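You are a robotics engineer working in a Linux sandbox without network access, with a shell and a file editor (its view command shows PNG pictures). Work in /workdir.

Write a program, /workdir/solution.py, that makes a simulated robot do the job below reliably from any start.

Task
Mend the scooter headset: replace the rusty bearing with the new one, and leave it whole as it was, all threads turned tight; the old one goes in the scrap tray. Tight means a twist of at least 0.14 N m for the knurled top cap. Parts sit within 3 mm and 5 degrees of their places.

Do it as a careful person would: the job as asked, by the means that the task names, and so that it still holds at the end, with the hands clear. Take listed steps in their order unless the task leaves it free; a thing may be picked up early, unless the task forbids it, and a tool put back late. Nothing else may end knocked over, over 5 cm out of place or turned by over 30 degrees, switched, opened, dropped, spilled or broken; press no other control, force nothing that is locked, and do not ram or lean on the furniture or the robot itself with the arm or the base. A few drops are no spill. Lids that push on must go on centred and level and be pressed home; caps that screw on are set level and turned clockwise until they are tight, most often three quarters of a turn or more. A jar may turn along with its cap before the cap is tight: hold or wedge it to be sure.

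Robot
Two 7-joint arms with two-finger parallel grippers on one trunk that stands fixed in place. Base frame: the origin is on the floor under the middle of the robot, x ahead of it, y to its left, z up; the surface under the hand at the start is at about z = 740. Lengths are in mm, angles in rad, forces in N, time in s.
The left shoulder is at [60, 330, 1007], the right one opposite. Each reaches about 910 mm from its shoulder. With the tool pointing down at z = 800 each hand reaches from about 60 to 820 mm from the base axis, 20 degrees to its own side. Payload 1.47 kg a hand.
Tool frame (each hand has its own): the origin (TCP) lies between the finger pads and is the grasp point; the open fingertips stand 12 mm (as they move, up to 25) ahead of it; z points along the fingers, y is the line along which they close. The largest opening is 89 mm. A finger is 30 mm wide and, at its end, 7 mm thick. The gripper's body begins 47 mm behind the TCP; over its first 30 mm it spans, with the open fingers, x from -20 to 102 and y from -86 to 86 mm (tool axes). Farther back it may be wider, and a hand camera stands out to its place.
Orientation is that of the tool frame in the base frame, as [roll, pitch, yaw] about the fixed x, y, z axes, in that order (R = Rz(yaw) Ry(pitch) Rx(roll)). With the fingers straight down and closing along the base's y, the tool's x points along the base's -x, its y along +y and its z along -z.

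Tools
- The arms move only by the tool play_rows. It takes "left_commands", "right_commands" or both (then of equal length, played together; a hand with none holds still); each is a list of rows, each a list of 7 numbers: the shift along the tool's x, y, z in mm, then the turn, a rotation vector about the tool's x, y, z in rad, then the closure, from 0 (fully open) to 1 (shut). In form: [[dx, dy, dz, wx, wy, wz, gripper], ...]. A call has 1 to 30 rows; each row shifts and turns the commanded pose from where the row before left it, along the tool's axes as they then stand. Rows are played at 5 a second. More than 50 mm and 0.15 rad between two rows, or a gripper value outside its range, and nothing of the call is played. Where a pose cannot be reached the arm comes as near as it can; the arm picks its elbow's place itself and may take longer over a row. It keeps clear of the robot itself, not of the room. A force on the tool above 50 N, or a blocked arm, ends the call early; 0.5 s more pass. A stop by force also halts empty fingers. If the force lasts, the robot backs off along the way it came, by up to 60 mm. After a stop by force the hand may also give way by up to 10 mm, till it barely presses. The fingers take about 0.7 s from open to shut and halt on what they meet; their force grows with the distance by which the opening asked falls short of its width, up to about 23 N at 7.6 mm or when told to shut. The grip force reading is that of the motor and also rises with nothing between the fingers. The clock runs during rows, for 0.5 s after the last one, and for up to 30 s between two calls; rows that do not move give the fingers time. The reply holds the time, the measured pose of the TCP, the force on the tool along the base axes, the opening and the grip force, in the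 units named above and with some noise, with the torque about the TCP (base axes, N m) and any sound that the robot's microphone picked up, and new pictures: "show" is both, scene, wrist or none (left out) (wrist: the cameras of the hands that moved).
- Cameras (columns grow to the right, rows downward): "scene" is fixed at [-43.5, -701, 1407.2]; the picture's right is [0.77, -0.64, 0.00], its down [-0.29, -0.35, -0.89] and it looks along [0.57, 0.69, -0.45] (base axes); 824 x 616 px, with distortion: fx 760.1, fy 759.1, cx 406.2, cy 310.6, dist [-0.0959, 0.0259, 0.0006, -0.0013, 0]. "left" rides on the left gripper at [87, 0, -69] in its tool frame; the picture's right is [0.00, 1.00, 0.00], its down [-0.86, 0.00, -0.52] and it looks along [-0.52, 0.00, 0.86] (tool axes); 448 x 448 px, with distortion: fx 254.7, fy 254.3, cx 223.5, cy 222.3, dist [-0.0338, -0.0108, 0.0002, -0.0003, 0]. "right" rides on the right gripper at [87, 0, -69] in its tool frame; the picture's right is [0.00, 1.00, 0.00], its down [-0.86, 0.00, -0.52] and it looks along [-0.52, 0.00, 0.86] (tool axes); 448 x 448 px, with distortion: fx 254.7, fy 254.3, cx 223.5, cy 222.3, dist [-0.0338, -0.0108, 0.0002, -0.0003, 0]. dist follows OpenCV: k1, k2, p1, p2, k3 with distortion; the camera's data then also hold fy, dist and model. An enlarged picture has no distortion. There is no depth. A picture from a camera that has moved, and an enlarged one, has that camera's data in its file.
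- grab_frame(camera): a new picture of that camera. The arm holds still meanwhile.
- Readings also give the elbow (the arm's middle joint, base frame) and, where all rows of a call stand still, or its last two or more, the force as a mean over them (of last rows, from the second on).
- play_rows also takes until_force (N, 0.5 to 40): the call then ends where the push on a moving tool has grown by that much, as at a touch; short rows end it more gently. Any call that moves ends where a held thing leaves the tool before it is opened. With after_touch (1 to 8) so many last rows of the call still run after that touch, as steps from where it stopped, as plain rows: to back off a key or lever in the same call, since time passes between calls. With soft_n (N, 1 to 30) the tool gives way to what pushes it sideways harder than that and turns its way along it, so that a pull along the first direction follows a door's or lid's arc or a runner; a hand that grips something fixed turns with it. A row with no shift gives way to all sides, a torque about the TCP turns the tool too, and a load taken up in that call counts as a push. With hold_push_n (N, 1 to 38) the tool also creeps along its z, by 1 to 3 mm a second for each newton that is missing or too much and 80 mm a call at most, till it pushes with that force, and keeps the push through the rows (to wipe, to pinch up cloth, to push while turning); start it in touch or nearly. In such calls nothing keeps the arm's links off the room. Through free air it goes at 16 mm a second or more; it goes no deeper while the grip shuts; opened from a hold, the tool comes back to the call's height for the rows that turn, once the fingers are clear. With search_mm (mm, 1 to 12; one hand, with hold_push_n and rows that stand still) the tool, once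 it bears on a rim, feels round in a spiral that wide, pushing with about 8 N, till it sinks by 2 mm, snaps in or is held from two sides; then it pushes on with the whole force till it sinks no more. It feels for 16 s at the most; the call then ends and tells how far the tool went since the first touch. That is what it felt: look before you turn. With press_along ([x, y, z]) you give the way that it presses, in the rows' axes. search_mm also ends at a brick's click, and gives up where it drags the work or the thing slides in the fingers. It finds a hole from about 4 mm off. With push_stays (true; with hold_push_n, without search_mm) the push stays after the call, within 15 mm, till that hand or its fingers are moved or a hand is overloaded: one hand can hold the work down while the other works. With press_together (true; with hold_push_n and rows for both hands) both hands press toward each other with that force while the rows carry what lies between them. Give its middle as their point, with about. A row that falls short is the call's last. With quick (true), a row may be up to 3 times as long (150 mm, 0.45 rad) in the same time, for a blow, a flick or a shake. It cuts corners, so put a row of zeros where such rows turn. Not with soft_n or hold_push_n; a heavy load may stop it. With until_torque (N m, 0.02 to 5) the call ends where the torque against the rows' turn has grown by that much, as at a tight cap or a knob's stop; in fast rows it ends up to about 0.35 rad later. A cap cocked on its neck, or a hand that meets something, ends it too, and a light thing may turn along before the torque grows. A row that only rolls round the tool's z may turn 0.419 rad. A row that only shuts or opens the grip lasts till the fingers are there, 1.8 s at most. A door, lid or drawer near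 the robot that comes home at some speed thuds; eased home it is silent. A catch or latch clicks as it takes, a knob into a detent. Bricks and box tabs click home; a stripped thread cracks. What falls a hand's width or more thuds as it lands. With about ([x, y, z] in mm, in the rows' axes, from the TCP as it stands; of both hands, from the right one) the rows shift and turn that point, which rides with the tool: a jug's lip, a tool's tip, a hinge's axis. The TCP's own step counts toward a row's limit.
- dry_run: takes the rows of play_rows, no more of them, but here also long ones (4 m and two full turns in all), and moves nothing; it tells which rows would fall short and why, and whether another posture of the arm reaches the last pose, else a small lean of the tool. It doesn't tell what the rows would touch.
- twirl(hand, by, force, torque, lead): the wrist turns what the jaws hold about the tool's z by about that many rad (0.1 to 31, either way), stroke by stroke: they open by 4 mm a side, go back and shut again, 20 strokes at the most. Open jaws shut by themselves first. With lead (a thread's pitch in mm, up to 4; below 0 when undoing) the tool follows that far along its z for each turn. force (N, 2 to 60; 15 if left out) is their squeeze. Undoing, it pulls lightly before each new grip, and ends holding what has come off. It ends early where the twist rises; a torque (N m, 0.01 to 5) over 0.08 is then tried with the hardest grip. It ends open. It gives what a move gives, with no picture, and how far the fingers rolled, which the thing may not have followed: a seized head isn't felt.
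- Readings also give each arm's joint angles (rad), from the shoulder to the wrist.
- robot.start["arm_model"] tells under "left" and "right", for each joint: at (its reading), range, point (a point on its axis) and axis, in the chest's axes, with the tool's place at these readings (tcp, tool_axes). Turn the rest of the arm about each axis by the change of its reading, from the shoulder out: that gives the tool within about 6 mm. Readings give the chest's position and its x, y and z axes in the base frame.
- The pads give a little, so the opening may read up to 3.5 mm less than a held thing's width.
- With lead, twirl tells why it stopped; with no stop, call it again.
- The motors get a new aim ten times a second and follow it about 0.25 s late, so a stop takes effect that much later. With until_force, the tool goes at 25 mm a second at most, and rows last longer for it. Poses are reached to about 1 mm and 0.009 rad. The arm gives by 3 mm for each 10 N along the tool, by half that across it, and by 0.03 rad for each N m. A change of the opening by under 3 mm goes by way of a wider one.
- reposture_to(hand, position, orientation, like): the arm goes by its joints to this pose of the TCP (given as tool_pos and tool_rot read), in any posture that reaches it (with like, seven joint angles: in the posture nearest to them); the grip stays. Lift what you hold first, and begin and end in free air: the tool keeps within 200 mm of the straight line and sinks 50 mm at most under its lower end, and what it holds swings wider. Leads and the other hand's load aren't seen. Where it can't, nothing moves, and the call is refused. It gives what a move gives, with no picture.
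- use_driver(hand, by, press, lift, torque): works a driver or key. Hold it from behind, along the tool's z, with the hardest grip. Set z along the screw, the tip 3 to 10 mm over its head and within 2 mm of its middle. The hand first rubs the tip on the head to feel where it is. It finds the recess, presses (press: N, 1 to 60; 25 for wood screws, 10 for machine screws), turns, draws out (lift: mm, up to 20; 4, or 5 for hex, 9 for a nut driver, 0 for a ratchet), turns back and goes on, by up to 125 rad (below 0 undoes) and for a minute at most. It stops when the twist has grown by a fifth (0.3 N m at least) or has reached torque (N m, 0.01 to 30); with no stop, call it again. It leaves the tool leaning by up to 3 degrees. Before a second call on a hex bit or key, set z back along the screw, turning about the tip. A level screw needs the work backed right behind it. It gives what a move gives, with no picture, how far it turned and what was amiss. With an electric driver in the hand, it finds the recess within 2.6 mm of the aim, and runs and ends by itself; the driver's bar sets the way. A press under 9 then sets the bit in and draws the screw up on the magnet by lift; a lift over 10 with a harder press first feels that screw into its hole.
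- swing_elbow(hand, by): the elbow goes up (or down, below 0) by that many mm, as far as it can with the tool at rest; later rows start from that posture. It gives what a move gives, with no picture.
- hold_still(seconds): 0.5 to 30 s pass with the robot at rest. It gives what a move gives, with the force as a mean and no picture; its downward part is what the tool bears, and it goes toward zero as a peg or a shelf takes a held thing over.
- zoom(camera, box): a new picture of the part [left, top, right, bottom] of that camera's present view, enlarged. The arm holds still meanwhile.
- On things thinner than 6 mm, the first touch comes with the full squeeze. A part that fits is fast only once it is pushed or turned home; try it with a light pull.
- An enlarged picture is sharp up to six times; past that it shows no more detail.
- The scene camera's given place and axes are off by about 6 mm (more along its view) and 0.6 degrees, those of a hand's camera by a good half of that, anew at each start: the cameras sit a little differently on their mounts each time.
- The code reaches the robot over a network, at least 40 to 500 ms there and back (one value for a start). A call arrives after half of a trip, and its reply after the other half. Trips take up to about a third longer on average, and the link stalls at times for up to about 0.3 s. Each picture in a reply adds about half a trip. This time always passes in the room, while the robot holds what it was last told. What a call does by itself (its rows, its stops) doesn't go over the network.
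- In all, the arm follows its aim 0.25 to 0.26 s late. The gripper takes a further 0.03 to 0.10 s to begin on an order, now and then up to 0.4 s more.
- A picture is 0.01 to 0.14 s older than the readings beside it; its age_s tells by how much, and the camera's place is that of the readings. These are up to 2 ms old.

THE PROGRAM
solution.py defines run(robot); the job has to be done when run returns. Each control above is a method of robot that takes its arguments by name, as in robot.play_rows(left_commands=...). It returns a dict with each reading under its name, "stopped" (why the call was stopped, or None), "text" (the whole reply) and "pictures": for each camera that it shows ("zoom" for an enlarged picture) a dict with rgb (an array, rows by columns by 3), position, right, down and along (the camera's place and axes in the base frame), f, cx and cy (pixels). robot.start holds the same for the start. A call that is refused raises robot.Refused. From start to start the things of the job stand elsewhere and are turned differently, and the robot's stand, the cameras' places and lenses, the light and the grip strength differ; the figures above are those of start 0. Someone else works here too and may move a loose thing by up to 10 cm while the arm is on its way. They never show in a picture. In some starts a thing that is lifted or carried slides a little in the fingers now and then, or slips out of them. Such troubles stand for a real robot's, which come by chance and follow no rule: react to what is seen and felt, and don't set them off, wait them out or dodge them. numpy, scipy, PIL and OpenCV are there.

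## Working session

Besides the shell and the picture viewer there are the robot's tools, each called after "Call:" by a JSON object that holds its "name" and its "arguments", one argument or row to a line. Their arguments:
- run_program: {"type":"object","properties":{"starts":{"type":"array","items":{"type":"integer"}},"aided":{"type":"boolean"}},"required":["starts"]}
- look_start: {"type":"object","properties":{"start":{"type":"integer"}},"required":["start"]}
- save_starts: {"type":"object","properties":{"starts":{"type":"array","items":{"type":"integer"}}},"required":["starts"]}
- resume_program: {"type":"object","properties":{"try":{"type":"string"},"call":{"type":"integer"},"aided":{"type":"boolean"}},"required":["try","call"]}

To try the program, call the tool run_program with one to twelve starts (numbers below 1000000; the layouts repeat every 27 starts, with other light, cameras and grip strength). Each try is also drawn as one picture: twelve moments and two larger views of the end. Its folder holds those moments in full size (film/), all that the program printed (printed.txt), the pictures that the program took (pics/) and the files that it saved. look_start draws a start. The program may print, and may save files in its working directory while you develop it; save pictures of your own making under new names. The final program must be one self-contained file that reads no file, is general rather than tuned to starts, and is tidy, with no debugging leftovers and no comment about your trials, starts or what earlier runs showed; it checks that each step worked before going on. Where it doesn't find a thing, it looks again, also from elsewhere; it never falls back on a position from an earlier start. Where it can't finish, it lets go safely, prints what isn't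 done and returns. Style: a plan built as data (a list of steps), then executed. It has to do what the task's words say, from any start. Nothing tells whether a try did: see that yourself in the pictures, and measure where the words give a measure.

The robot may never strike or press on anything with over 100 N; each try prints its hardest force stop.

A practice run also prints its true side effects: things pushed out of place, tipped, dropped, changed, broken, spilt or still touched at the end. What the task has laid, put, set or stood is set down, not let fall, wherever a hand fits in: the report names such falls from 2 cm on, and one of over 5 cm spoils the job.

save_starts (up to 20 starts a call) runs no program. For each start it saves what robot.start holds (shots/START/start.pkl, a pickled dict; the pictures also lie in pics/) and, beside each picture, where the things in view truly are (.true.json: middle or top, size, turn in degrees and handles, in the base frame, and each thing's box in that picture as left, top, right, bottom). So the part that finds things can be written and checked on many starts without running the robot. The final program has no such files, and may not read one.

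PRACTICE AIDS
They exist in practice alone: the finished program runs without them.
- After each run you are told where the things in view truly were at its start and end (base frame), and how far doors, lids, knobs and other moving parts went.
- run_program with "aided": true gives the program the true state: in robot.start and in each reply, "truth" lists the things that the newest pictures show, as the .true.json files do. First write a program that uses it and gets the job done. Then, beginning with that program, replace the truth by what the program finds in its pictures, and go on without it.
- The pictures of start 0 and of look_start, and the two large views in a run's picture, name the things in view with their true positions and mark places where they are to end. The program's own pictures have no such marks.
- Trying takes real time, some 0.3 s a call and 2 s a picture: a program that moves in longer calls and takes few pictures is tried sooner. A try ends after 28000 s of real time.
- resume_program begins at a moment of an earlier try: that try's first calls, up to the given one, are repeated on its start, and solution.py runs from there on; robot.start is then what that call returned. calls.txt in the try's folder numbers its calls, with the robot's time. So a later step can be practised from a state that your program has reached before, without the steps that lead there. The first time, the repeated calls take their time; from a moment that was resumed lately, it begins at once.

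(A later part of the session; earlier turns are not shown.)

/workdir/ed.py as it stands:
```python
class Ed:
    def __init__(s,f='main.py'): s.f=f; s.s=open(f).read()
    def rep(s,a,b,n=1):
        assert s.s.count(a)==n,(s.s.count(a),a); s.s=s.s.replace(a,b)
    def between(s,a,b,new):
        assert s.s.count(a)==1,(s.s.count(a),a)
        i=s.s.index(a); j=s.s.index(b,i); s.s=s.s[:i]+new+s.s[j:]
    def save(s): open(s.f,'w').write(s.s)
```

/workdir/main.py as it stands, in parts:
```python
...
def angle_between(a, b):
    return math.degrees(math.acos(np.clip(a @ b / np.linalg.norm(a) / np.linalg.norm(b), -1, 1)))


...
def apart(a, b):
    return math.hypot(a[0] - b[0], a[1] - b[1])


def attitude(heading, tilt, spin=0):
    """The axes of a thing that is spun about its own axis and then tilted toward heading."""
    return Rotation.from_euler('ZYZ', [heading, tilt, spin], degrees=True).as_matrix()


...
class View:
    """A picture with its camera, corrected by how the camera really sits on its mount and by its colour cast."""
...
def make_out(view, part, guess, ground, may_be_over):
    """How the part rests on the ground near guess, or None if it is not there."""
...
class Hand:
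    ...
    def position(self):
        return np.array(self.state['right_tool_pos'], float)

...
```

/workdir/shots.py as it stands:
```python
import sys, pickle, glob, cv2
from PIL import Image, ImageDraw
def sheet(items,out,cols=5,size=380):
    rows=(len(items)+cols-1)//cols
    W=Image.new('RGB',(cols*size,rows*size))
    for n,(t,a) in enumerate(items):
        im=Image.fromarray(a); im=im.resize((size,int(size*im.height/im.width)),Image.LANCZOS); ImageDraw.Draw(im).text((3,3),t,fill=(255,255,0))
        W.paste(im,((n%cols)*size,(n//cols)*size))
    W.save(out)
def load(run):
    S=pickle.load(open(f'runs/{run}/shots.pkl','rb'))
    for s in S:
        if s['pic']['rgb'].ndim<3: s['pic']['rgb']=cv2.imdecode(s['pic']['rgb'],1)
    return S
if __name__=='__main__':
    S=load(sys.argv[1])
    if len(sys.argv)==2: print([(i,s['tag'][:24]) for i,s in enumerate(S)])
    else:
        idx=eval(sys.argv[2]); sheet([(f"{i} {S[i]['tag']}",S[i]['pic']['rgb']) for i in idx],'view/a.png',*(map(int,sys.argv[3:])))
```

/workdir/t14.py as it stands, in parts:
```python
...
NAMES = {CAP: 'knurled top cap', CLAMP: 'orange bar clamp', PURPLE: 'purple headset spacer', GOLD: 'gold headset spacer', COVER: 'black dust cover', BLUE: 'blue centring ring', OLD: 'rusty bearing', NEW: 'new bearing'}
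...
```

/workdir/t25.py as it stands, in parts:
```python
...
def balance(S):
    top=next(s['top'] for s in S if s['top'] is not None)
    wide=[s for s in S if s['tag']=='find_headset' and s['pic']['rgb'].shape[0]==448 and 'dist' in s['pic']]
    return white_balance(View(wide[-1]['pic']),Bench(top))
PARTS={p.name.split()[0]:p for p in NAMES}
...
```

```bash
cd /workdir; for s in 317 130 131 132 133 134; do echo == $s; grep -n "thud\|DROP\|slipped" runs/032_start$s/log.txt | sed 's/ q\[[^]]*\]//' | cut -c1-150; done; grep -l "INJECT.*rusty" runs/02*/printed.txt | while read f; do echo $f; grep "INJECT.*rusty" $f; done; head -5 runs/032_start134/calls.txt
```

```text
== 317
328:  DROP call 258 dust cover
779:534 t997.1 put_aside:centring 3  p[584.5, 171.7, 890.0] h59.9 w55.0 F[-0.17, 0.06, 0.02] T0.02 ['heard: thud']
780:  DROP call 534 centring ring
846:  DROP call 586 rusty bearing
== 130
251:205 t361.5 put_aside:gold 3  p[519.0, 147.9, 949.8] h89.8 w53.3 F[-0.14, 0.11, -0.12] T0.01 ['heard: thud']
252:  DROP call 205 gold spacer
348:  DROP call 280 centring ring
489:!!! the rusty bearing slipped in the fingers
509:  DROP call 409 rusty bearing
828:!!! the top cap slipped in the fingers
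== 131
230:186 t372.2 put_aside:purple 3  p[631.2, 204.4, 887.0] h59.8 w53.1 F[-0.12, -0.04, -0.11] T0.03 ['heard: thud']
231:  DROP call 186 purple spacer
323:263 t520.2 go<put_aside:dust 16  p[572.5, 204.4, 1110.1] h59.8 w0.0 F[1.6, -0.8, -2.0] T0.04 ['heard: thud', 'stopped in row 10 (right hand): the 
324:!!! the dust cover slipped in the fingers
325:264 t521.6 recover 3  p[571.9, 205.7, 1107.4] h59.9 w0.0 F[0.21, 0.16, 0.11] T0.01 ['heard: thud, thud']
== 132
238:  DROP call 192 purple spacer
369:  DROP call 301 centring ring
481:  DROP call 387 rusty bearing
== 133
236:194 t413.5 put_aside:purple 3  p[275.6, 26.2, 919.0] h90.0 w53.1 F[0.04, -0.03, 0.12] T0.01 ['head pan, tilt: [0.04, 0.951]', 'heard: thud']
237:  DROP call 194 purple spacer
365:306 t650.3 put_aside:centring 3  p[258.2, 75.6, 921.3] h90.2 w54.9 F[0.06, -0.15, 0.12] T-0.04 ['head pan, tilt: [0.04, 0.951]', 'heard: thud']
366:  DROP call 306 centring ring
438:  DROP call 362 rusty bearing
== 134
261:  DROP call 214 gold spacer
331:  DROP call 269 dust cover
458:369 t684.0 scrap:rusty 3  p[498.8, 138.4, 927.2] h30.0 w58.5 F[0.11, -0.03, -0.08] T-0.01 ['heard: thud']
459:  DROP call 369 rusty bearing
runs/021_start111/printed.txt
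  INJECT call 303 rusty bearing at [21.8, -71.3, 345.1]
runs/024_start111/printed.txt
  INJECT call 334 rusty bearing at [130.6, -143.1, 341.1]
runs/026_start118/printed.txt
  INJECT call 333 rusty bearing at [59.8, -94.6, 340.6]
runs/026_start119/printed.txt
  INJECT call 406 rusty bearing at [9.3, -44.1, 340.7]
runs/026_start120/printed.txt
  INJECT call 456 rusty bearing at [58.8, -123.8, 342.5]
1 1.7 s reposture_to
2 3.7 s reposture_to
3 4.8 s play_rows
4 6.1 s play_rows
5 6.4 s grab_frame
```

View /workdir/runs/032_start134/film.png

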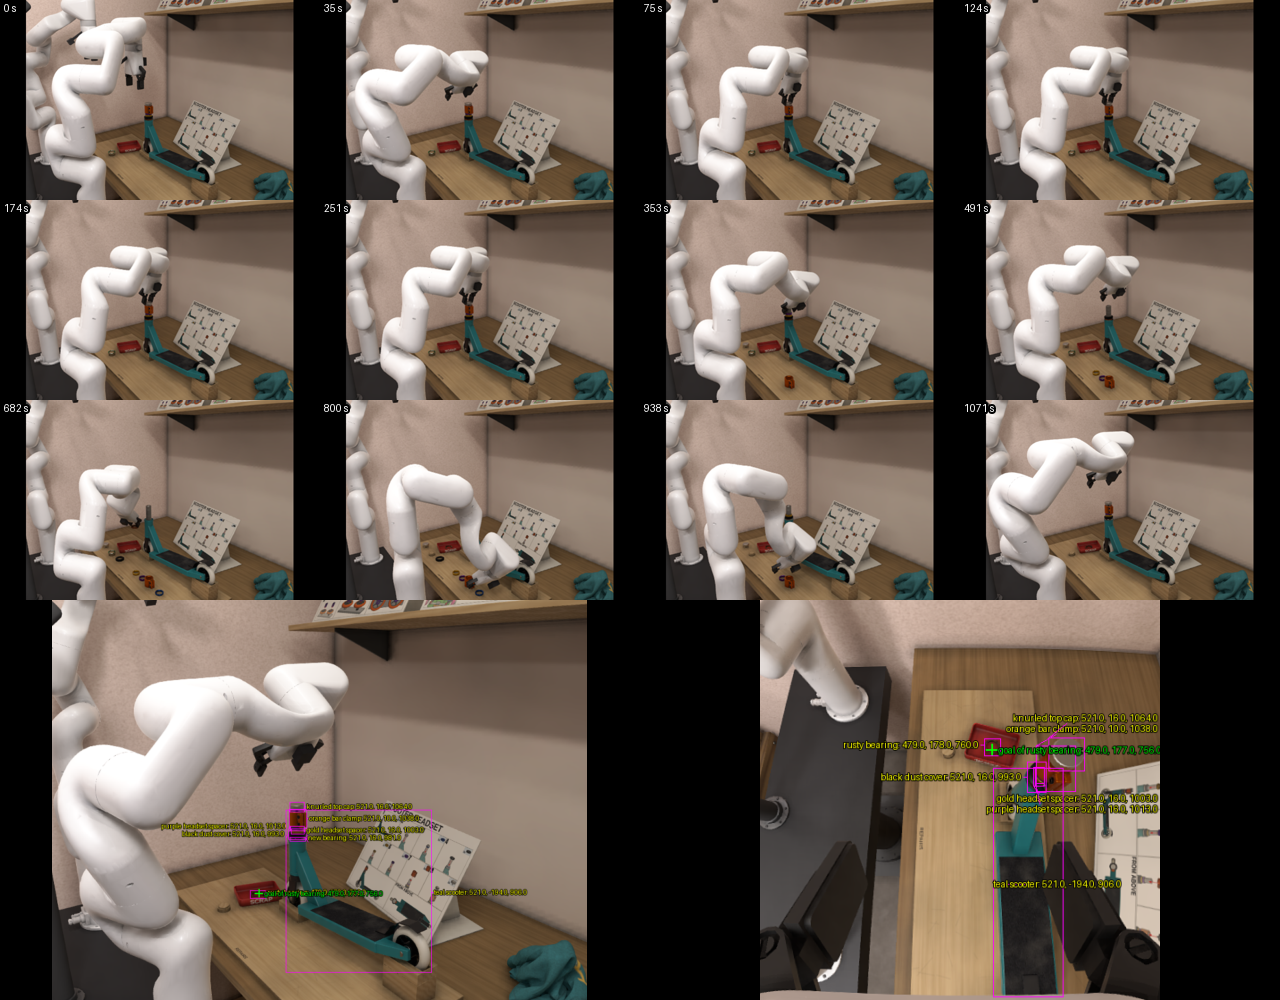

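```bash
cd /workdir
cat > mkcases.py <<'EOF'
import sys,glob,pickle,numpy as np,cv2
from shots import load
import main as m
from t14 import NAMES
from t25 import balance,PARTS
C=[]
for p in sorted(sum((glob.glob(f'runs/{pre}_*') for pre in sys.argv[1].split(',')),[])):
    r=p[5:]
    try: S=load(r)
    except Exception: continue
    if not S[0]['truth']: continue
    bal=balance(S)
    for i,s in enumerate(S):
        if not(s['truth'] and s['tag'].startswith('inspect<locate')): continue
        T={t['name']:t for t in s['truth']}; nm=s['tag'].split(':')[1].split('<')[0]; part=PARTS[nm]; t=T.get(NAMES[part])
        v=m.View(s['pic'],s['mount'],bal); tray=T.get('scrap tray')
        ground=1058 if t and t['centre'][2]>1000 and s['pos'][2]>1100 and m.apart(s['pos'],t['centre'])<40 else 752
        if tray and t and ground<800:
            d=(np.array(t['centre'])-tray['centre'])@m.attitude(tray['yaw'],0)
            if max(abs(d[0]),abs(d[1]))<60 and min(abs(d[0]),abs(d[1]))<48: ground=756
        ray=v.ray(np.array(v.rgb.shape[1::-1])/2); c=v.position+ray*(ground+part.height-v.position[2])/ray[2]
        near=bool(t and abs(t['centre'][2]-ground)<40 and m.apart(t['centre'],c)<30)
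        pic=dict(s['pic']); pic['rgb']=cv2.imencode('.png',pic['rgb'])[1]
        C.append(dict(run=r,i=i,nm=nm,pic=pic,mount=s['mount'],bal=bal,t=t,near=near,guess=c,ground=ground))
pickle.dump(C,open('cases.pkl','wb')); print(len(C))
import collections
print(sorted(collections.Counter((c['nm'],round(c['t']['tilt']/10)*10 if c['near'] else -1) for c in C).items()))
EOF
python3 mkcases.py 021,024,026,032; python3 - <<'EOF'
import glob,re,numpy as np
R=[]
for f in sorted(glob.glob('/workdir/runs/02[3467]*/log.txt')+glob.glob('/workdir/runs/03*/log.txt')):
    L=[l for l in open(f) if 'solve_mount' in l]
    v=[(float(re.findall(r'[-\d.]+',l)[8]),float(l.split('miss')[1])) for l in L[2::3]]
    R.append((f.split('/')[3],v))
A=np.array([[v[0][0],v[0][1],v[-1][0],v[-1][1]] for r,v in R if len(v)>1])
print(len(A),np.percentile(A,[0,5,50,95,100],axis=0).T.round(2)); print([(r,v) for r,v in R if len(v)>2 or v[0][1]>0.6])
EOF
```

```text
66 [[1.06999e+03 1.07044e+03 1.07139e+03 1.07192e+03 1.07232e+03]
 [7.00000e-02 1.40000e-01 2.80000e-01 7.40000e-01 9.90000e-01]
 [1.05665e+03 1.05730e+03 1.05780e+03 1.05822e+03 1.05835e+03]
 [4.00000e-02 6.00000e-02 1.50000e-01 2.80000e-01 5.50000e-01]]
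[('023_start208', [(1070.63, 0.61), (1057.51, 0.17)]), ('024_start110', [(1071.4, 0.75), (1058.35, 0.16)]), ('026_start118', [(1070.42, 0.89), (1057.76, 0.18)]), ('026_start119', [(1070.23, 0.73), (1057.37, 0.04)]), ('027_start302', [(1070.7, 0.7), (1057.79, 0.24)]), ('027_start308', [(1070.98, 0.62), (1057.97, 0.12)]), ('031_start316', [(1071.22, 0.68), (1058.12, 0.3)]), ('031_start321', [(1071.03, 0.72), (1057.59, 0.17)]), ('031_start323', [(1070.71, 0.83), (1058.04, 0.1)]), ('032_start134', [(1070.75, 0.63), (1057.94, 0.12)]), ('032_start317', [(1069.99, 0.99), (1071.79, 0.22), (1058.25, 0.18)])]Traceback (most recent call last):
  File "/workdir/mkcases.py", line 19, in <module>
    d=(np.array(t['centre'])-tray['centre'])@m.attitude(tray['yaw'],0)
                             ~~~~^^^^^^^^^^
KeyError: 'centre'
```

```bash
cd /workdir; sed -i "s/tray\['centre'\]/tray.get('centre',tray.get('top'))/" mkcases.py; python3 - <<'EOF'
from shots import load
s=load('032_start134')[42]; print([t for t in s['truth'] if 'tray' in t['name'] or 'rusty' in t['name']])
EOF
python3 mkcases.py 021,024,026,032
```

```text
[{'name': 'rusty bearing', 'centre': [506.0, 144.0, 760.0], 'size': [42.0, 42.0, 9.0], 'yaw': -149.0, 'tilt': 0, 'foot_top_z': [756.0, 765.0]}, {'name': 'scrap tray', 'top': [479.0, 177.0, 756.0], 'size': [120.0, 90.0], 'yaw': 164.0}, {'name': 'scrap tray', 'centre': [479.0, 177.0, 764.0], 'size': [130.0, 100.0, 25.0], 'yaw': -16.0, 'tilt': 0, 'foot_top_z': [752.0, 777.0]}]
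1130
[(('bar', -1), 23), (('bar', 0), 101), (('bar', 90), 23), (('bar', 180), 2), (('centring', -1), 11), (('centring', 0), 88), (('centring', 160), 1), (('centring', 180), 11), (('dust', -1), 123), (('dust', 0), 85), (('dust', 30), 5), (('dust', 40), 4), (('dust', 180), 12), (('gold', -1), 35), (('gold', 0), 82), (('gold', 30), 1), (('gold', 180), 3), (('new', -1), 10), (('new', 0), 78), (('new', 20), 5), (('new', 30), 1), (('new', 90), 3), (('new', 180), 2), (('purple', -1), 7), (('purple', 0), 91), (('purple', 30), 1), (('purple', 180), 4), (('rusty', -1), 20), (('rusty', 0), 10), (('rusty', 30), 4), (('rusty', 40), 1), (('rusty', 90), 9), (('rusty', 180), 23), (('top', -1), 88), (('top', 0), 94), (('top', 40), 63), (('top', 90), 3), (('top', 180), 3)]
```

```bash
cd /workdir; cat > t27.py <<'EOF'
import sys,pickle,numpy as np,collections,cv2
from multiprocessing import Pool
import main as m
from t25 import PARTS
C=pickle.load(open('cases.pkl','rb'))
def view(c):
    pic=dict(c['pic']); pic['rgb']=cv2.imdecode(pic['rgb'],1); return m.View(pic,c['mount'],c['bal'])
def one(k):
    c=C[k]; part=PARTS[c['nm']]; t=c['t']; m.DEBUG=[]
    rest=m.make_out(view(c),part,c['guess'],c['ground'],True)
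    if rest is None: res='miss' if c['near'] else 'ok'
    elif not t or m.apart(rest.middle,t['centre'])>30: res='phantom'
    else:
        tilt=m.angle_between(rest.axis,m.UP); tt=t['tilt']
        if part.underside is None and part is not m.CLAMP or 15<tt<165 and part not in (m.CAP,m.CLAMP): tt=min(tt,180-tt); tilt=min(tilt,180-tilt)
        res=f"wrong{tilt:.0f}/{t['tilt']} d{m.apart(rest.middle,t['centre']):.0f}" if m.apart(rest.middle,t['centre'])>9 or abs(tilt-tt)>12 else 'ok'+('S' if rest.sure else '')
    return k,c['run'],c['i'],c['nm'],t['tilt'] if c['near'] else None,res,m.DEBUG
if __name__=='__main__':
    ks=[k for k,c in enumerate(C) if eval(sys.argv[1],dict(c=c,nm=c['nm'],tilt=c['t']['tilt'] if c['near'] else -1,k=k))]
    with Pool(2) as p: R=p.map(one,ks,4)
    print(sorted(collections.Counter((r[3],-1 if r[4] is None else round(r[4]/20)*20,r[5][:5]) for r in R).items()))
    pickle.dump(R,open('last.pkl','wb'))
    for r in R:
        if not r[5].startswith('ok') or len(sys.argv)>2: print(*r)
EOF
cp main.py main_v6b.py
python3 - <<'EOF'
from ed import Ed
e=Ed()
e.rep('''        score, rest = max((score, rest), *tumbled, key=lambda result: result[0])
''','''        DEBUG.append((round(score,2), *[round(max(s for s, r in tumbled[k::2]),2) for k in (0,1)]))
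        score, rest = max((score, rest), *tumbled, key=lambda result: result[0])
''')
e.rep("UP = np.array([0.0, 0.0, 1.0])\n","UP = np.array([0.0, 0.0, 1.0])\nDEBUG = []\n")
e.save()
EOF
time OMP_NUM_THREADS=1 python3 t27.py "nm=='top' and tilt>10" all | cut -c1-200 | sed 's/np.float[0-9]*//g'
```

```text
[(('top', 40, 'ok'), 22), (('top', 40, 'wrong'), 41), (('top', 80, 'wrong'), 3), (('top', 180, 'ok'), 3)]
55 021_start104 14 top 41 ok [((0.68), (0.69), (0.14))]
56 021_start104 15 top 41 ok [((0.5), (0.6), (0.16))]
164 021_start110 12 top 41 ok [((0.58), (0.79), (0.24))]
165 021_start110 14 top 41 ok [((0.62), (0.68), (0.21))]
223 024_start100 75 top 41 ok [((0.46), (0.69), (0.19))]
224 024_start100 76 top 41 ok [((0.59), (0.61), (0.21))]
255 024_start102 20 top 180 ok []
256 024_start102 21 top 41 ok [((0.56), (0.67), (0.13))]
257 024_start102 22 top 41 ok [((0.59), (0.72), (0.2))]
313 024_start104 15 top 41 ok [((0.59), (0.68), (0.16))]
410 024_start108 75 top 35 wrong0/35 d2 []
411 024_start108 76 top 88 wrong0/88 d1 []
420 024_start108 90 top 88 wrong0/88 d2 [((0.79), (0.76), (0.75))]
439 024_start108 116 top 88 wrong180/88 d1 []
641 026_start115 86 top 180 ok []
642 026_start115 87 top 41 ok [((0.29), (0.59), (0.09))]
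643 026_start115 88 top 41 ok [((0.44), (0.64), (0.18))]
770 026_start119 13 top 41 wrong0/41 d3 [((0.71), (0.64), (0.2))]
771 026_start119 14 top 41 ok [((0.65), (0.68), (0.2))]
772 026_start119 15 top 42 ok [((0.65), (0.68), (0.17))]
773 026_start119 16 top 42 ok [((0.71), (0.72), (0.17))]
797 026_start120 16 top 180 ok []
798 026_start120 17 top 41 ok [((0.6), (0.76), (0.17))]
799 026_start120 18 top 41 ok [((0.55), (0.68), (0.21))]
835 026_start122 13 top 41 ok [((0.47), (0.5), (0.13))]
836 026_start122 14 top 41 ok [((0.44), (0.46), (0.13))]
837 026_start122 16 top 41 ok [((0.43), (0.46), (0.17))]
848 026_start122 39 top 41 wrong0/41 d5 [((0.7), (0.68), (0.21))]
923 032_start130 85 top 41 ok [((0.78), (0.81), (0.22))]
924 032_start130 86 top 41 wrong0/41 d5 [((0.8), (0.8), (0.12))]
925 032_start130 87 top 42 ok [((0.57), (0.59), (0.14))]
926 032_start130 88 top 41 ok [((0.55), (0.59), (0.09))]
927 032_start130 89 top 41 wrong0/41 d9 [((0.72), (0.56), (0.15))]
928 032_start130 90 top 42 wrong0/42 d9 [((0.72), (0.64), (0.13))]
929 032_start130 91 top 42 wrong0/42 d10 [((0.74), (0.59), (0.14))]
930 032_start130 92 top 42 wrong0/42 d10 [((0.73), (0.57), (0.16))]
931 032_start130 93 top 42 wrong0/42 d10 [((0.7), (0.6), (0.15))]
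932 032_start130 94 top 42 wrong0/42 d8 [((0.7), (0.68), (0.16))]
933 032_start130 95 top 42 wrong0/42 d9 [((0.75), (0.63), (0.15))]
934 032_start130 96 top 42 wrong0/42 d10 [((0.7), (0.63), (0.13))]
935 032_start130 97 top 42 wrong0/42 d10 [((0.7), (0.55), (0.16))]
936 032_start130 98 top 42 wrong0/42 d10 [((0.69), (0.69), (0.16))]
937 032_start130 99 top 42 wrong0/42 d9 [((0.69), (0.56), (0.17))]
938 032_start130 100 top 42 wrong0/42 d10 [((0.73), (0.57), (0.16))]
939 032_start130 101 top 42 wrong0/42 d9 [((0.65), (0.53), (0.16))]
940 032_start130 102 top 42 wrong0/42 d10 [((0.7), (0.59), (0.15))]
941 032_start130 103 top 42 wrong0/42 d11 [((0.75), (0.55), (0.14))]
942 032_start130 104 top 42 wrong0/42 d10 [((0.7), (0.56), (0.14))]
943 032_start130 105 top 42 wrong0/42 d9 [((0.73), (0.53), (0.15))]
944 032_start130 106 top 42 wrong0/42 d10 [((0.69), (0.61), (0.12))]
945 032_start130 107 top 42 wrong0/42 d10 [((0.72), (0.62), (0.14))]
946 032_start130 108 top 42 wrong0/42 d10 [((0.73), (0.63), (0.13))]
947 032_start130 109 top 42 wrong0/42 d9 [((0.69), (0.58), (0.16))]
948 032_start130 111 top 42 wrong0/42 d11 [((0.71), (0.6), (0.15))]
949 032_start130 112 top 42 wrong0/42 d10 [((0.71), (0.57), (0.19))]
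950 032_start130 113 top 42 wrong0/42 d9 [((0.68), (0.54), (0.19))]
951 032_start130 114 top 42 wrong0/42 d11 [((0.7), (0.56), (0.16))]
952 032_start130 115 top 42 wrong0/42 d11 [((0.7), (0.55), (0.14))]
953 032_start130 116 top 42 wrong0/42 d10 [((0.73), (0.55), (0.14))]
954 032_start130 117 top 42 wrong0/42 d9 [((0.77), (0.58), (0.17))]
955 032_start130 122 top 42 wrong0/42 d10 [((0.72), (0.56), (0.13))]
956 032_start130 123 top 41 wrong0/41 d9 [((0.69), (0.58), (0.15))]
957 032_start130 124 top 42 wrong0/42 d9 [((0.7), (0.55), (0.15))]
958 032_start130 125 top 42 wrong0/42 d10 [((0.69), (0.56), (0.15))]
959 032_start130 126 top 42 wrong0/42 d9 [((0.71), (0.59), (0.16))]
960 032_start130 128 top 42 wrong0/42 d9 [((0.74), (0.54), (0.14))]
961 032_start130 129 top 42 wrong0/42 d10 [((0.73), (0.58), (0.17))]
962 032_start130 130 top 42 wrong0/42 d10 [((0.7), (0.58), (0.16))]
963 032_start130 131 top 42 wrong0/42 d10 [((0.7), (0.62), (0.18))]
real	0m13.161s
user	0m24.113s
sys	0m1.132s
```

```bash
cd /workdir && wc -l main.py && grep -n "DEBUG" main.py && ls && sed -n 1,330p main.py
```

```text
1754 main.py
109:DEBUG = []
434:        DEBUG.append((round(score,2), *[round(max(s for s, r in tumbled[k::2]),2) for k in (0,1)]))
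cases.pkl
dev.py
drops.py
ed.py
fallback_v2.py
falls.pkl
geo.py
ik.py
inject.py
last.pkl
lg.py
lib0.py
main.py
main_v1.py
main_v2.py
main_v3_ok.py
main_v4_pre.py
main_v4a.py
main_v5a.py
main_v5b.py
main_v6a.py
main_v6b.py
mix.py
mkcases.py
mock.py
mont.py
mounts.pkl
p3.py
pics
proto.py
runs
scen_drop.py
scen_tray.py
shots
shots.py
solution.py
start0
summ.py
t1.py
t10.py
t11.py
t12.py
t13.py
t14.py
t15.py
t16.py
t17.py
t18.py
t19.py
t2.py
t20.py
t21.py
t22.py
t23.py
t24.py
t25.py
t26.py
t27.py
t3.py
t4.py
t5.py
t6.py
t7.py
t8.py
t9.py
tour.py
v3a.py
v3b.py
view
vis.py
"""Replace the rusty bearing of a scooter headset and put the headset together again.

The right hand does the work. It holds each ring by the lower corners of its pads with the tool
leaning 45 degrees, so that the fingers reach down beside the steerer and the hand's camera looks
straight down through the ring. A part that has fallen or been moved is sought, stood upright and
taken again. Lengths are in mm and angles in degrees unless stated otherwise.
"""
import math
from collections import deque, namedtuple
from functools import lru_cache
from itertools import accumulate, product

import cv2
import numpy as np
from scipy.optimize import least_squares, minimize
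from scipy.spatial.transform import Rotation

# ---------------------------------------------------------------- ways to hold things

# corner: where on the fingertips' edge (tool x) the part is pinched
# play: how much wider than the part the fingers open
Hold = namedtuple('Hold', 'width lean corner play')


def corner_hold(width, lean, play=18):
    """A hold with the lowest corners of the pads."""
    return Hold(width, lean, -15 * max(-1, min(1, lean / 25)), play)


# ---------------------------------------------------------------- the things of the job

Colour = namedtuple('Colour', 'hue spread saturation value')
ORANGE = Colour(24, 9, (0.74, 2), (0.15, 2))
ANY_ORANGE = Colour(24, 13, (0.64, 2), (0.15, 2))
YELLOW = Colour(42, 8, (0.63, 2), (0.2, 2))
VIOLET = Colour(275, 28, (0.3, 2), (0.1, 2))
NAVY = Colour(219, 20, (0.35, 2), (0.1, 2))
GREEN = Colour(115, 42, (0.25, 2), (0.1, 2))
RED = Colour(1, 11, (0.48, 2), (0.12, 2))
RUST = Colour(19, 8.5, (0.2, 0.8), (0.04, 0.45))
BLACK = Colour(0, 360, (-1, 0.42), (-1, 0.28))
STEEL = Colour(0, 360, (-1, 0.26), (0.2, 2))
WOOD = np.array([0.73, 0.6, 0.425])          # the board in the light for which these colours are given

# body: height of the piece that is held (the cap's stem comes under it)
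# seat: height of the part's top over the steerer's top when it is in place
# grip: how far under its top the fingers take it
# band: inner and outer radius of its coloured face
# edges: (radius, height over its top) of the circles seen from above
# underside: (radii, half width, contrast) of a circle that shows only when it is upside down
Part = namedtuple('Part', 'name hold height body seat grip colour band edges underside', defaults=(None,))
RING = corner_hold(35.4, 45)
HOOK = corner_hold(2, 45, 0)          # the shut fingers, whose corner goes into a ring's bore
SPACER_EDGES = ((17.8, 0), (15.25, 0), (14.55, -0.8))
BEARING_EDGES = ((20.75, 0), (19.8, 0), (17.7, 0), (16.55, 0))
CAP = Part('top cap', corner_hold(38, 20), 26, 14, 15, 9.5, STEEL, (0, 17), ((17.2, 0), (18.7, -1.2)),
           ((4.5,), 2.5, 0.2))
CLAMP = Part('bar clamp', corner_hold(40, 45), 40, 40, 1, 20, ORANGE, (15, 20), ((20.25, 0), (15.55, 0)))
PURPLE = Part('purple spacer', RING, 9.7, 9.7, -39, 7.9, VIOLET, (14.7, 17.7), SPACER_EDGES)
GOLD = Part('gold spacer', RING, 9.7, 9.7, -48.7, 7.9, YELLOW, (14.7, 17.7), SPACER_EDGES)
COVER = Part('dust cover', corner_hold(48, 45), 10.6, 10.6, -58.4, 9.2, BLACK, (16, 23.5), ((24.2, -4), (14.6, -1)),
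             ((18.6, 19, 19.4, 19.8), 0.5, 0.07))
BLUE = Part('centring ring', corner_hold(37, 45), 9, 9, -65, 5, NAVY, (14.7, 18.5), ((18.55, 0), (14.7, 0)),
            ((16.4, 16.8, 17.2), 0.4, 0.035))
OLD = Part('rusty bearing', corner_hold(41.5, 45), 9, 9, -71, 4.8, RUST, (16.6, 20.7), BEARING_EDGES)
NEW = Part('new bearing', corner_hold(41.5, 45), 9, 9, -71, 5.3, GREEN, (17.7, 19.8), BEARING_EDGES)
STEERER_EDGES = ((5.6, -1), (13.05, -1), (14.3, -2.3))
STEERER_WIDTH = 28.4
BORE_EDGE = ((14.6, 0),)          # the lower end of the clamp's bore
LUGS = 13                         # the clamp's lugs stand out this far
THREAD_PITCH = 1.0
LEAST_TURN = 600                  # a cap that is tight after less than this is cocked
TIGHT = 0.14                      # N m

# Places near the scooter are given to its side (toward the robot), to its rear and over the board.
BOARD_DROP = 305                  # the board lies this far under the steerer's top
BOARD_SIDES, BOARD_ENDS, BOARD_THICK = (-85, 235), (-350, 510), 12
TABLE_SIDE = 275
STAND = 10                        # height of the new bearing's stand
TRAY_SIZE, TRAY_RIM, TRAY_FLOOR = (100, 130), 25, 4
ROW = 150                         # parts are laid out this far to the side
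# Blocks: their spans to the side, to the rear and in height, and a radius that is added all round.
SCOOTER = [((0, 0), (0, 0), (0, 240), 26), ((0, 0), (-35, 35), (0, 112), 24), ((-38, 38), (-50, 50), (0, 30), 0),
           *[((-16, 16), (back, back + 25), (165 - 1.4 * back - 45, 225 - 1.4 * back), 0) for back in (10, 35, 60)],
           *[((-50, 50), (back, back + 50), (34 + 0.176 * back, 70 + 0.176 * back), 0) for back in range(68, 360, 50)],
           ((-38, 38), (365, 490), (0, 140), 0), ((-22, 22), (350, 490), (0, 182), 0)]
# The hand stays near the board: the leaflet stands behind it and a wall beyond its front end.
OUT_OF_BOUNDS = [((-900, -135), (-170, 900), (-50, 300), 0), ((-900, -200), (-900, 900), (-50, 300), 0),
                 ((-900, 900), (-900, -505), (-50, 900), 0)]

# ---------------------------------------------------------------- the robot

SHOULDER = np.array([60.0, -330.0, 1007.0])
UPPER_ARM, FOREARM = 298, 385
WRIST_BACK = 247                  # from the TCP back to the wrist
EYE_HEIGHT = 137                  # the camera stands this far over a ring in the fingers
ELBOW_RANGE = (0.45, 3.0)         # rad
EASY_POSTURE = [0.5, 0.1, 0.0, 1.7, 0.8, 1.25, -1.55]
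LEFT_REST = dict(position=[357, 238, 1645], orientation=[-2.19, 0.98, -2.4], like=[0.3, -0.15, 0, 0.5, 0, 1.55, -2.64])
LOOKOUTS = ((400, -150, 1200), (510, -140, 1180), (400, 0, 1200), (480, -300, 1200))
OPEN = 89
WIDE_TURN = 40
STROKE = 120                      # turn of the cap with one grip
LEANS = (-30, -15, 0, 20, 45, 60, 70)
LEAN_LIMITS = (-45, 70)           # what the board allows when a part is laid down
TOPPLE = 115                      # turned this far, an upside-down part falls the right way up

UP = np.array([0.0, 0.0, 1.0])
DEBUG = []


class Mishap(Exception):
    """A step did not go as meant; it may be tried again."""


def unit(heading):
    angle = np.radians(heading)
    return np.stack([np.cos(angle), np.sin(angle), 0 * angle], -1)


def bearing_of(vector):
    return math.degrees(math.atan2(vector[1], vector[0]))


def angle_between(a, b):
    return math.degrees(math.acos(np.clip(a @ b / np.linalg.norm(a) / np.linalg.norm(b), -1, 1)))


def wrap(angle):
    return (angle + 180) % 360 - 180


def in_wrist_range(heading):
    """The same heading within the one turn that the wrist can go through."""
    return wrap(heading - 35) + 35


def at_height(point, z):
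    return np.array([point[0], point[1], z], float)


def apart(a, b):
    return math.hypot(a[0] - b[0], a[1] - b[1])


def attitude(heading, tilt, spin=0):
    """The axes of a thing that is spun about its own axis and then tilted toward heading."""
    return Rotation.from_euler('ZYZ', [heading, tilt, spin], degrees=True).as_matrix()


AROUND = unit(np.arange(0, 360, 5.0))
RADIUS = np.hypot(*np.mgrid[-40:41, -40:41])


# ---------------------------------------------------------------- seeing

# How a loose part lies: the middle of its body, its own upward axis, the way of the clamp's lugs,
# and whether that is known well enough to take it straight to the headset.
Rest = namedtuple('Rest', 'middle axis lugs sure', defaults=(UP, None, False))


class View:
    """A picture with its camera, corrected by how the camera really sits on its mount and by its colour cast."""

    def __init__(self, picture, mount=np.zeros(6), balance=np.ones(3)):
        self.picture = picture
        self.rgb = np.float32(np.asarray(picture['rgb']) * balance / 255)
        self.focal = np.array([picture['f'], picture.get('fy', picture['f'])])
        self.middle = np.array([picture['cx'], picture['cy']])
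        self.distortion = np.array(picture.get('dist', np.zeros(5)), float)
        self.given_axes = np.array([picture['right'], picture['down'], picture['along']], float).T
        self.given_position = np.array(picture['position'], float)
        self.position = self.given_position + self.given_axes @ mount[:3]
        self.axes = self.given_axes @ Rotation.from_rotvec(mount[3:]).as_matrix()

    def pixels(self, points):
        local = (points - self.position) @ self.axes
        flat = np.clip(local[..., :2] / np.maximum(local[..., 2:], 1), -1.3, 1.3)
        x, y = flat[..., 0], flat[..., 1]
        k1, k2, p1, p2 = self.distortion[:4]
        r2 = x * x + y * y
        gain = 1 + k1 * r2 + k2 * r2 * r2
        bent = np.stack([x * gain + 2 * p1 * x * y + p2 * (r2 + 2 * x * x),
                         y * gain + 2 * p2 * x * y + p1 * (r2 + 2 * y * y)], -1)
        return bent * self.focal + self.middle

    def ray(self, pixel):
        flat = ((np.array(pixel) - self.middle) / self.focal).reshape(1, 1, 2)
        way = self.axes @ np.append(cv2.undistortPoints(flat, np.eye(3), self.distortion), 1)
        return way / np.linalg.norm(way)

    def in_line(self, point, z):
        """The place at height z that is seen where point is."""
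        return self.position + (point - self.position) * (z - self.position[2]) / (point[2] - self.position[2])

    def sample(self, image, points):
        pixels = self.pixels(points).astype(np.float32)
        values = cv2.remap(image, pixels.reshape(-1, pixels.shape[-2], 2), None, cv2.INTER_LINEAR)
        return values.reshape(pixels.shape[:-1] + image.shape[2:])

    def likeness(self, colour):
        """How much each pixel has that colour, from 0 to 1."""
        hue, saturation, value = cv2.split(cv2.cvtColor(cv2.blur(self.rgb, (2, 2)), cv2.COLOR_RGB2HSV))
        like = np.clip((colour.spread - np.abs(wrap(hue - colour.hue))) / 5 + 0.5, 0, 1)
        for channel, (low, high) in ((saturation, colour.saturation), (value, colour.value)):
            like *= np.clip(np.minimum(channel - low, high - channel) / 0.08 + 0.5, 0, 1)
        return like

    def ground_plan(self, colour, middle, reach):
        """The likeness laid out on the level plane through middle, 1 mm a cell; and the cells' places."""
        steps = np.arange(-reach, reach + 1.0)
        places = middle + np.stack(np.meshgrid(steps, steps, [0.0]), -1)[:, :, 0]
        return self.sample(self.likeness(colour), places), places

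    def contrast(self, centres, radii, half):
        """The step in colour across level circles, in every direction."""
        inner, outer = (self.sample(self.rgb, centres[..., None, :] + r[..., None, None] * AROUND)
                        for r in (radii - half, radii + half))
        return np.linalg.norm(np.sqrt(outer) - np.sqrt(inner), axis=-1)


def white_balance(view, bench):
    """The gains for red, green and blue that give the board its usual colour."""
    points = np.array([[bench.spot(side, back) for side in range(100, 220, 10)] for back in range(-250, 250, 10)])
    colours = view.sample(view.rgb, points).reshape(-1, 3)
    unshaded = colours[colours[:, 1] >= np.median(colours[:, 1])]
    return WOOD / np.clip(np.median(unshaded, axis=0), 0.6 * WOOD, 1.5 * WOOD)


def bare_steel(view):
    """The colour of steel, as it is told from the wood in this picture."""
    wood = np.median(cv2.cvtColor(view.rgb, cv2.COLOR_RGB2HSV)[..., 1])
    return STEEL._replace(saturation=(-1, 0.82 * wood))


def peaks(view, colour, guess, reach, face, around, least):
    """The places within reach of guess that have the colour on the face and not around it, the best first."""
    kernel = face / face.sum() - sum(area / area.sum() for area in around if area.any())
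    plan, places = view.ground_plan(colour, guess, reach + 40)
    score, places = cv2.filter2D(plan, -1, kernel.astype(np.float32))[40:-40, 40:-40], places[40:-40, 40:-40]
    found = []
    while score.max() > least:
        found.append(places[np.unravel_index(np.argmax(score), score.shape)])
        score[np.linalg.norm(places - found[-1], axis=-1) < 35] = 0
    return found


def spots(view, part, guess, reach):
    """The places that look like the part from above."""
    inner, margin = (0, 12) if part in (CAP, CLAMP) else (part.band[0], 5)
    colour, least = (bare_steel(view), 0.55) if part is CAP else (part.colour, 0.3)
    around = (np.abs(RADIUS - part.hold.width / 2 - margin) < 2, RADIUS < inner - 4)
    return peaks(view, colour, guess, reach, (RADIUS >= inner) & (RADIUS <= part.band[1]), around, least)


def rim_colour(view, part):
    return bare_steel(view) if part in (NEW, CAP) else part.colour


def patches(view, part, guess, reach):
    """The places that look like the part in any attitude."""
    radius = part.hold.width / 2
    halo = np.abs(RADIUS - radius - 9) < 4
    return peaks(view, rim_colour(view, part), guess, reach, RADIUS < radius, (halo, halo), 0.13)


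def fit_circles(view, guess, edges, span, depth):
    """The top centre of a level part with these edges, and the share of them that is seen.

    It is sought within span of guess sideways and within depth along the line of sight.
    """
    steps = np.arange(-span, span + 0.01, 0.5)
    sight = (guess - view.position) / (guess - view.position)[2]
    grid = guess + np.stack(np.meshgrid(steps, steps, [0.0]), -1).reshape(-1, 3)
    grid = (grid[:, None] + np.arange(-depth, depth + 0.01, 2.0)[:, None] * sight).reshape(-1, 3)
    score = sum(np.minimum(view.contrast(grid + height * UP, np.array(radius), 0.4), 0.15).mean(-1)
                for radius, height in edges)
    centre = grid[np.argmax(score)]
    radii, heights = np.repeat(np.array(edges, float), len(AROUND), axis=0).T

    def misses(top):
        hits = view.position + rays * ((top[2] + heights - view.position[2]) / rays[:, 2])[:, None]
        return np.linalg.norm(hits[:, :2] - top[:2], axis=1) - radii

    for window in (0.7, 0.5):
        offsets = np.arange(-window, window + 0.01, 0.05)
        profile = np.hstack([view.contrast(centre + height * UP, radius + offsets, 0.3)
                             for radius, height in edges])
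        peak = profile.max(0)
        crest = np.maximum(profile - 0.7 * peak, 0) + 1e-9
        found = radii + offsets @ crest / crest.sum(0)
        rays = centre + heights[:, None] * UP + found[:, None] * np.tile(AROUND, (len(edges), 1)) - view.position
        weights = np.clip(peak / 0.1, 0, 1) * (peak > np.maximum(profile[0], profile[-1]))
        centre = least_squares(lambda top: np.append(weights * misses(top), (top[2] - guess[2]) / (3 * depth + 0.1)),
                               centre, loss='soft_l1', f_scale=0.08).x
    return centre, float(np.mean((weights > 0.4) & (np.abs(misses(centre)) < 0.25)))


def solve_mount(views, centres):
    """The camera's seat that makes one fixed point of its sightings; the point; the worst miss."""
    seen = [(centre - view.position) @ view.axes for view, centre in zip(views, centres)]

    def misses(x):
        turn = Rotation.from_rotvec(x[3:6]).as_matrix()
        rows = [x[:3] / 3, x[3:6] / 0.004]
        for view, local in zip(views, seen):
            miss = ((x[6:] - view.given_position) @ view.given_axes - x[:3]) @ turn - local
            sight = local / np.linalg.norm(local)
            rows.append((miss - 0.85 * sight * (miss @ sight)) / 0.15)
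        return np.concatenate(rows)

    answer = least_squares(misses, np.append(np.zeros(6), centres[0]), x_scale='jac')
    return answer.x[:6], answer.x[6:], 0.15 * np.abs(answer.fun[6:]).max()


def clamp_ray(view):
    """The line of sight to the largest orange patch, or None."""
    count, _, stats, middles = cv2.connectedComponentsWithStats((view.likeness(ORANGE) > 0.5).astype(np.uint8))
    if count < 2 or stats[1:, cv2.CC_STAT_AREA].max() < 60:
        return None
    return view.position, view.ray(middles[1 + np.argmax(stats[1:, cv2.CC_STAT_AREA])])


def crossing(first, second):
    """Where two lines come nearest, and how near."""
    (a, u), (b, v) = first, second
    s, t = np.linalg.lstsq(np.stack([u, -v], 1), b - a, rcond=None)[0]
    return (a + s * u + b + t * v) / 2, np.linalg.norm(a + s * u - b - t * v)
```

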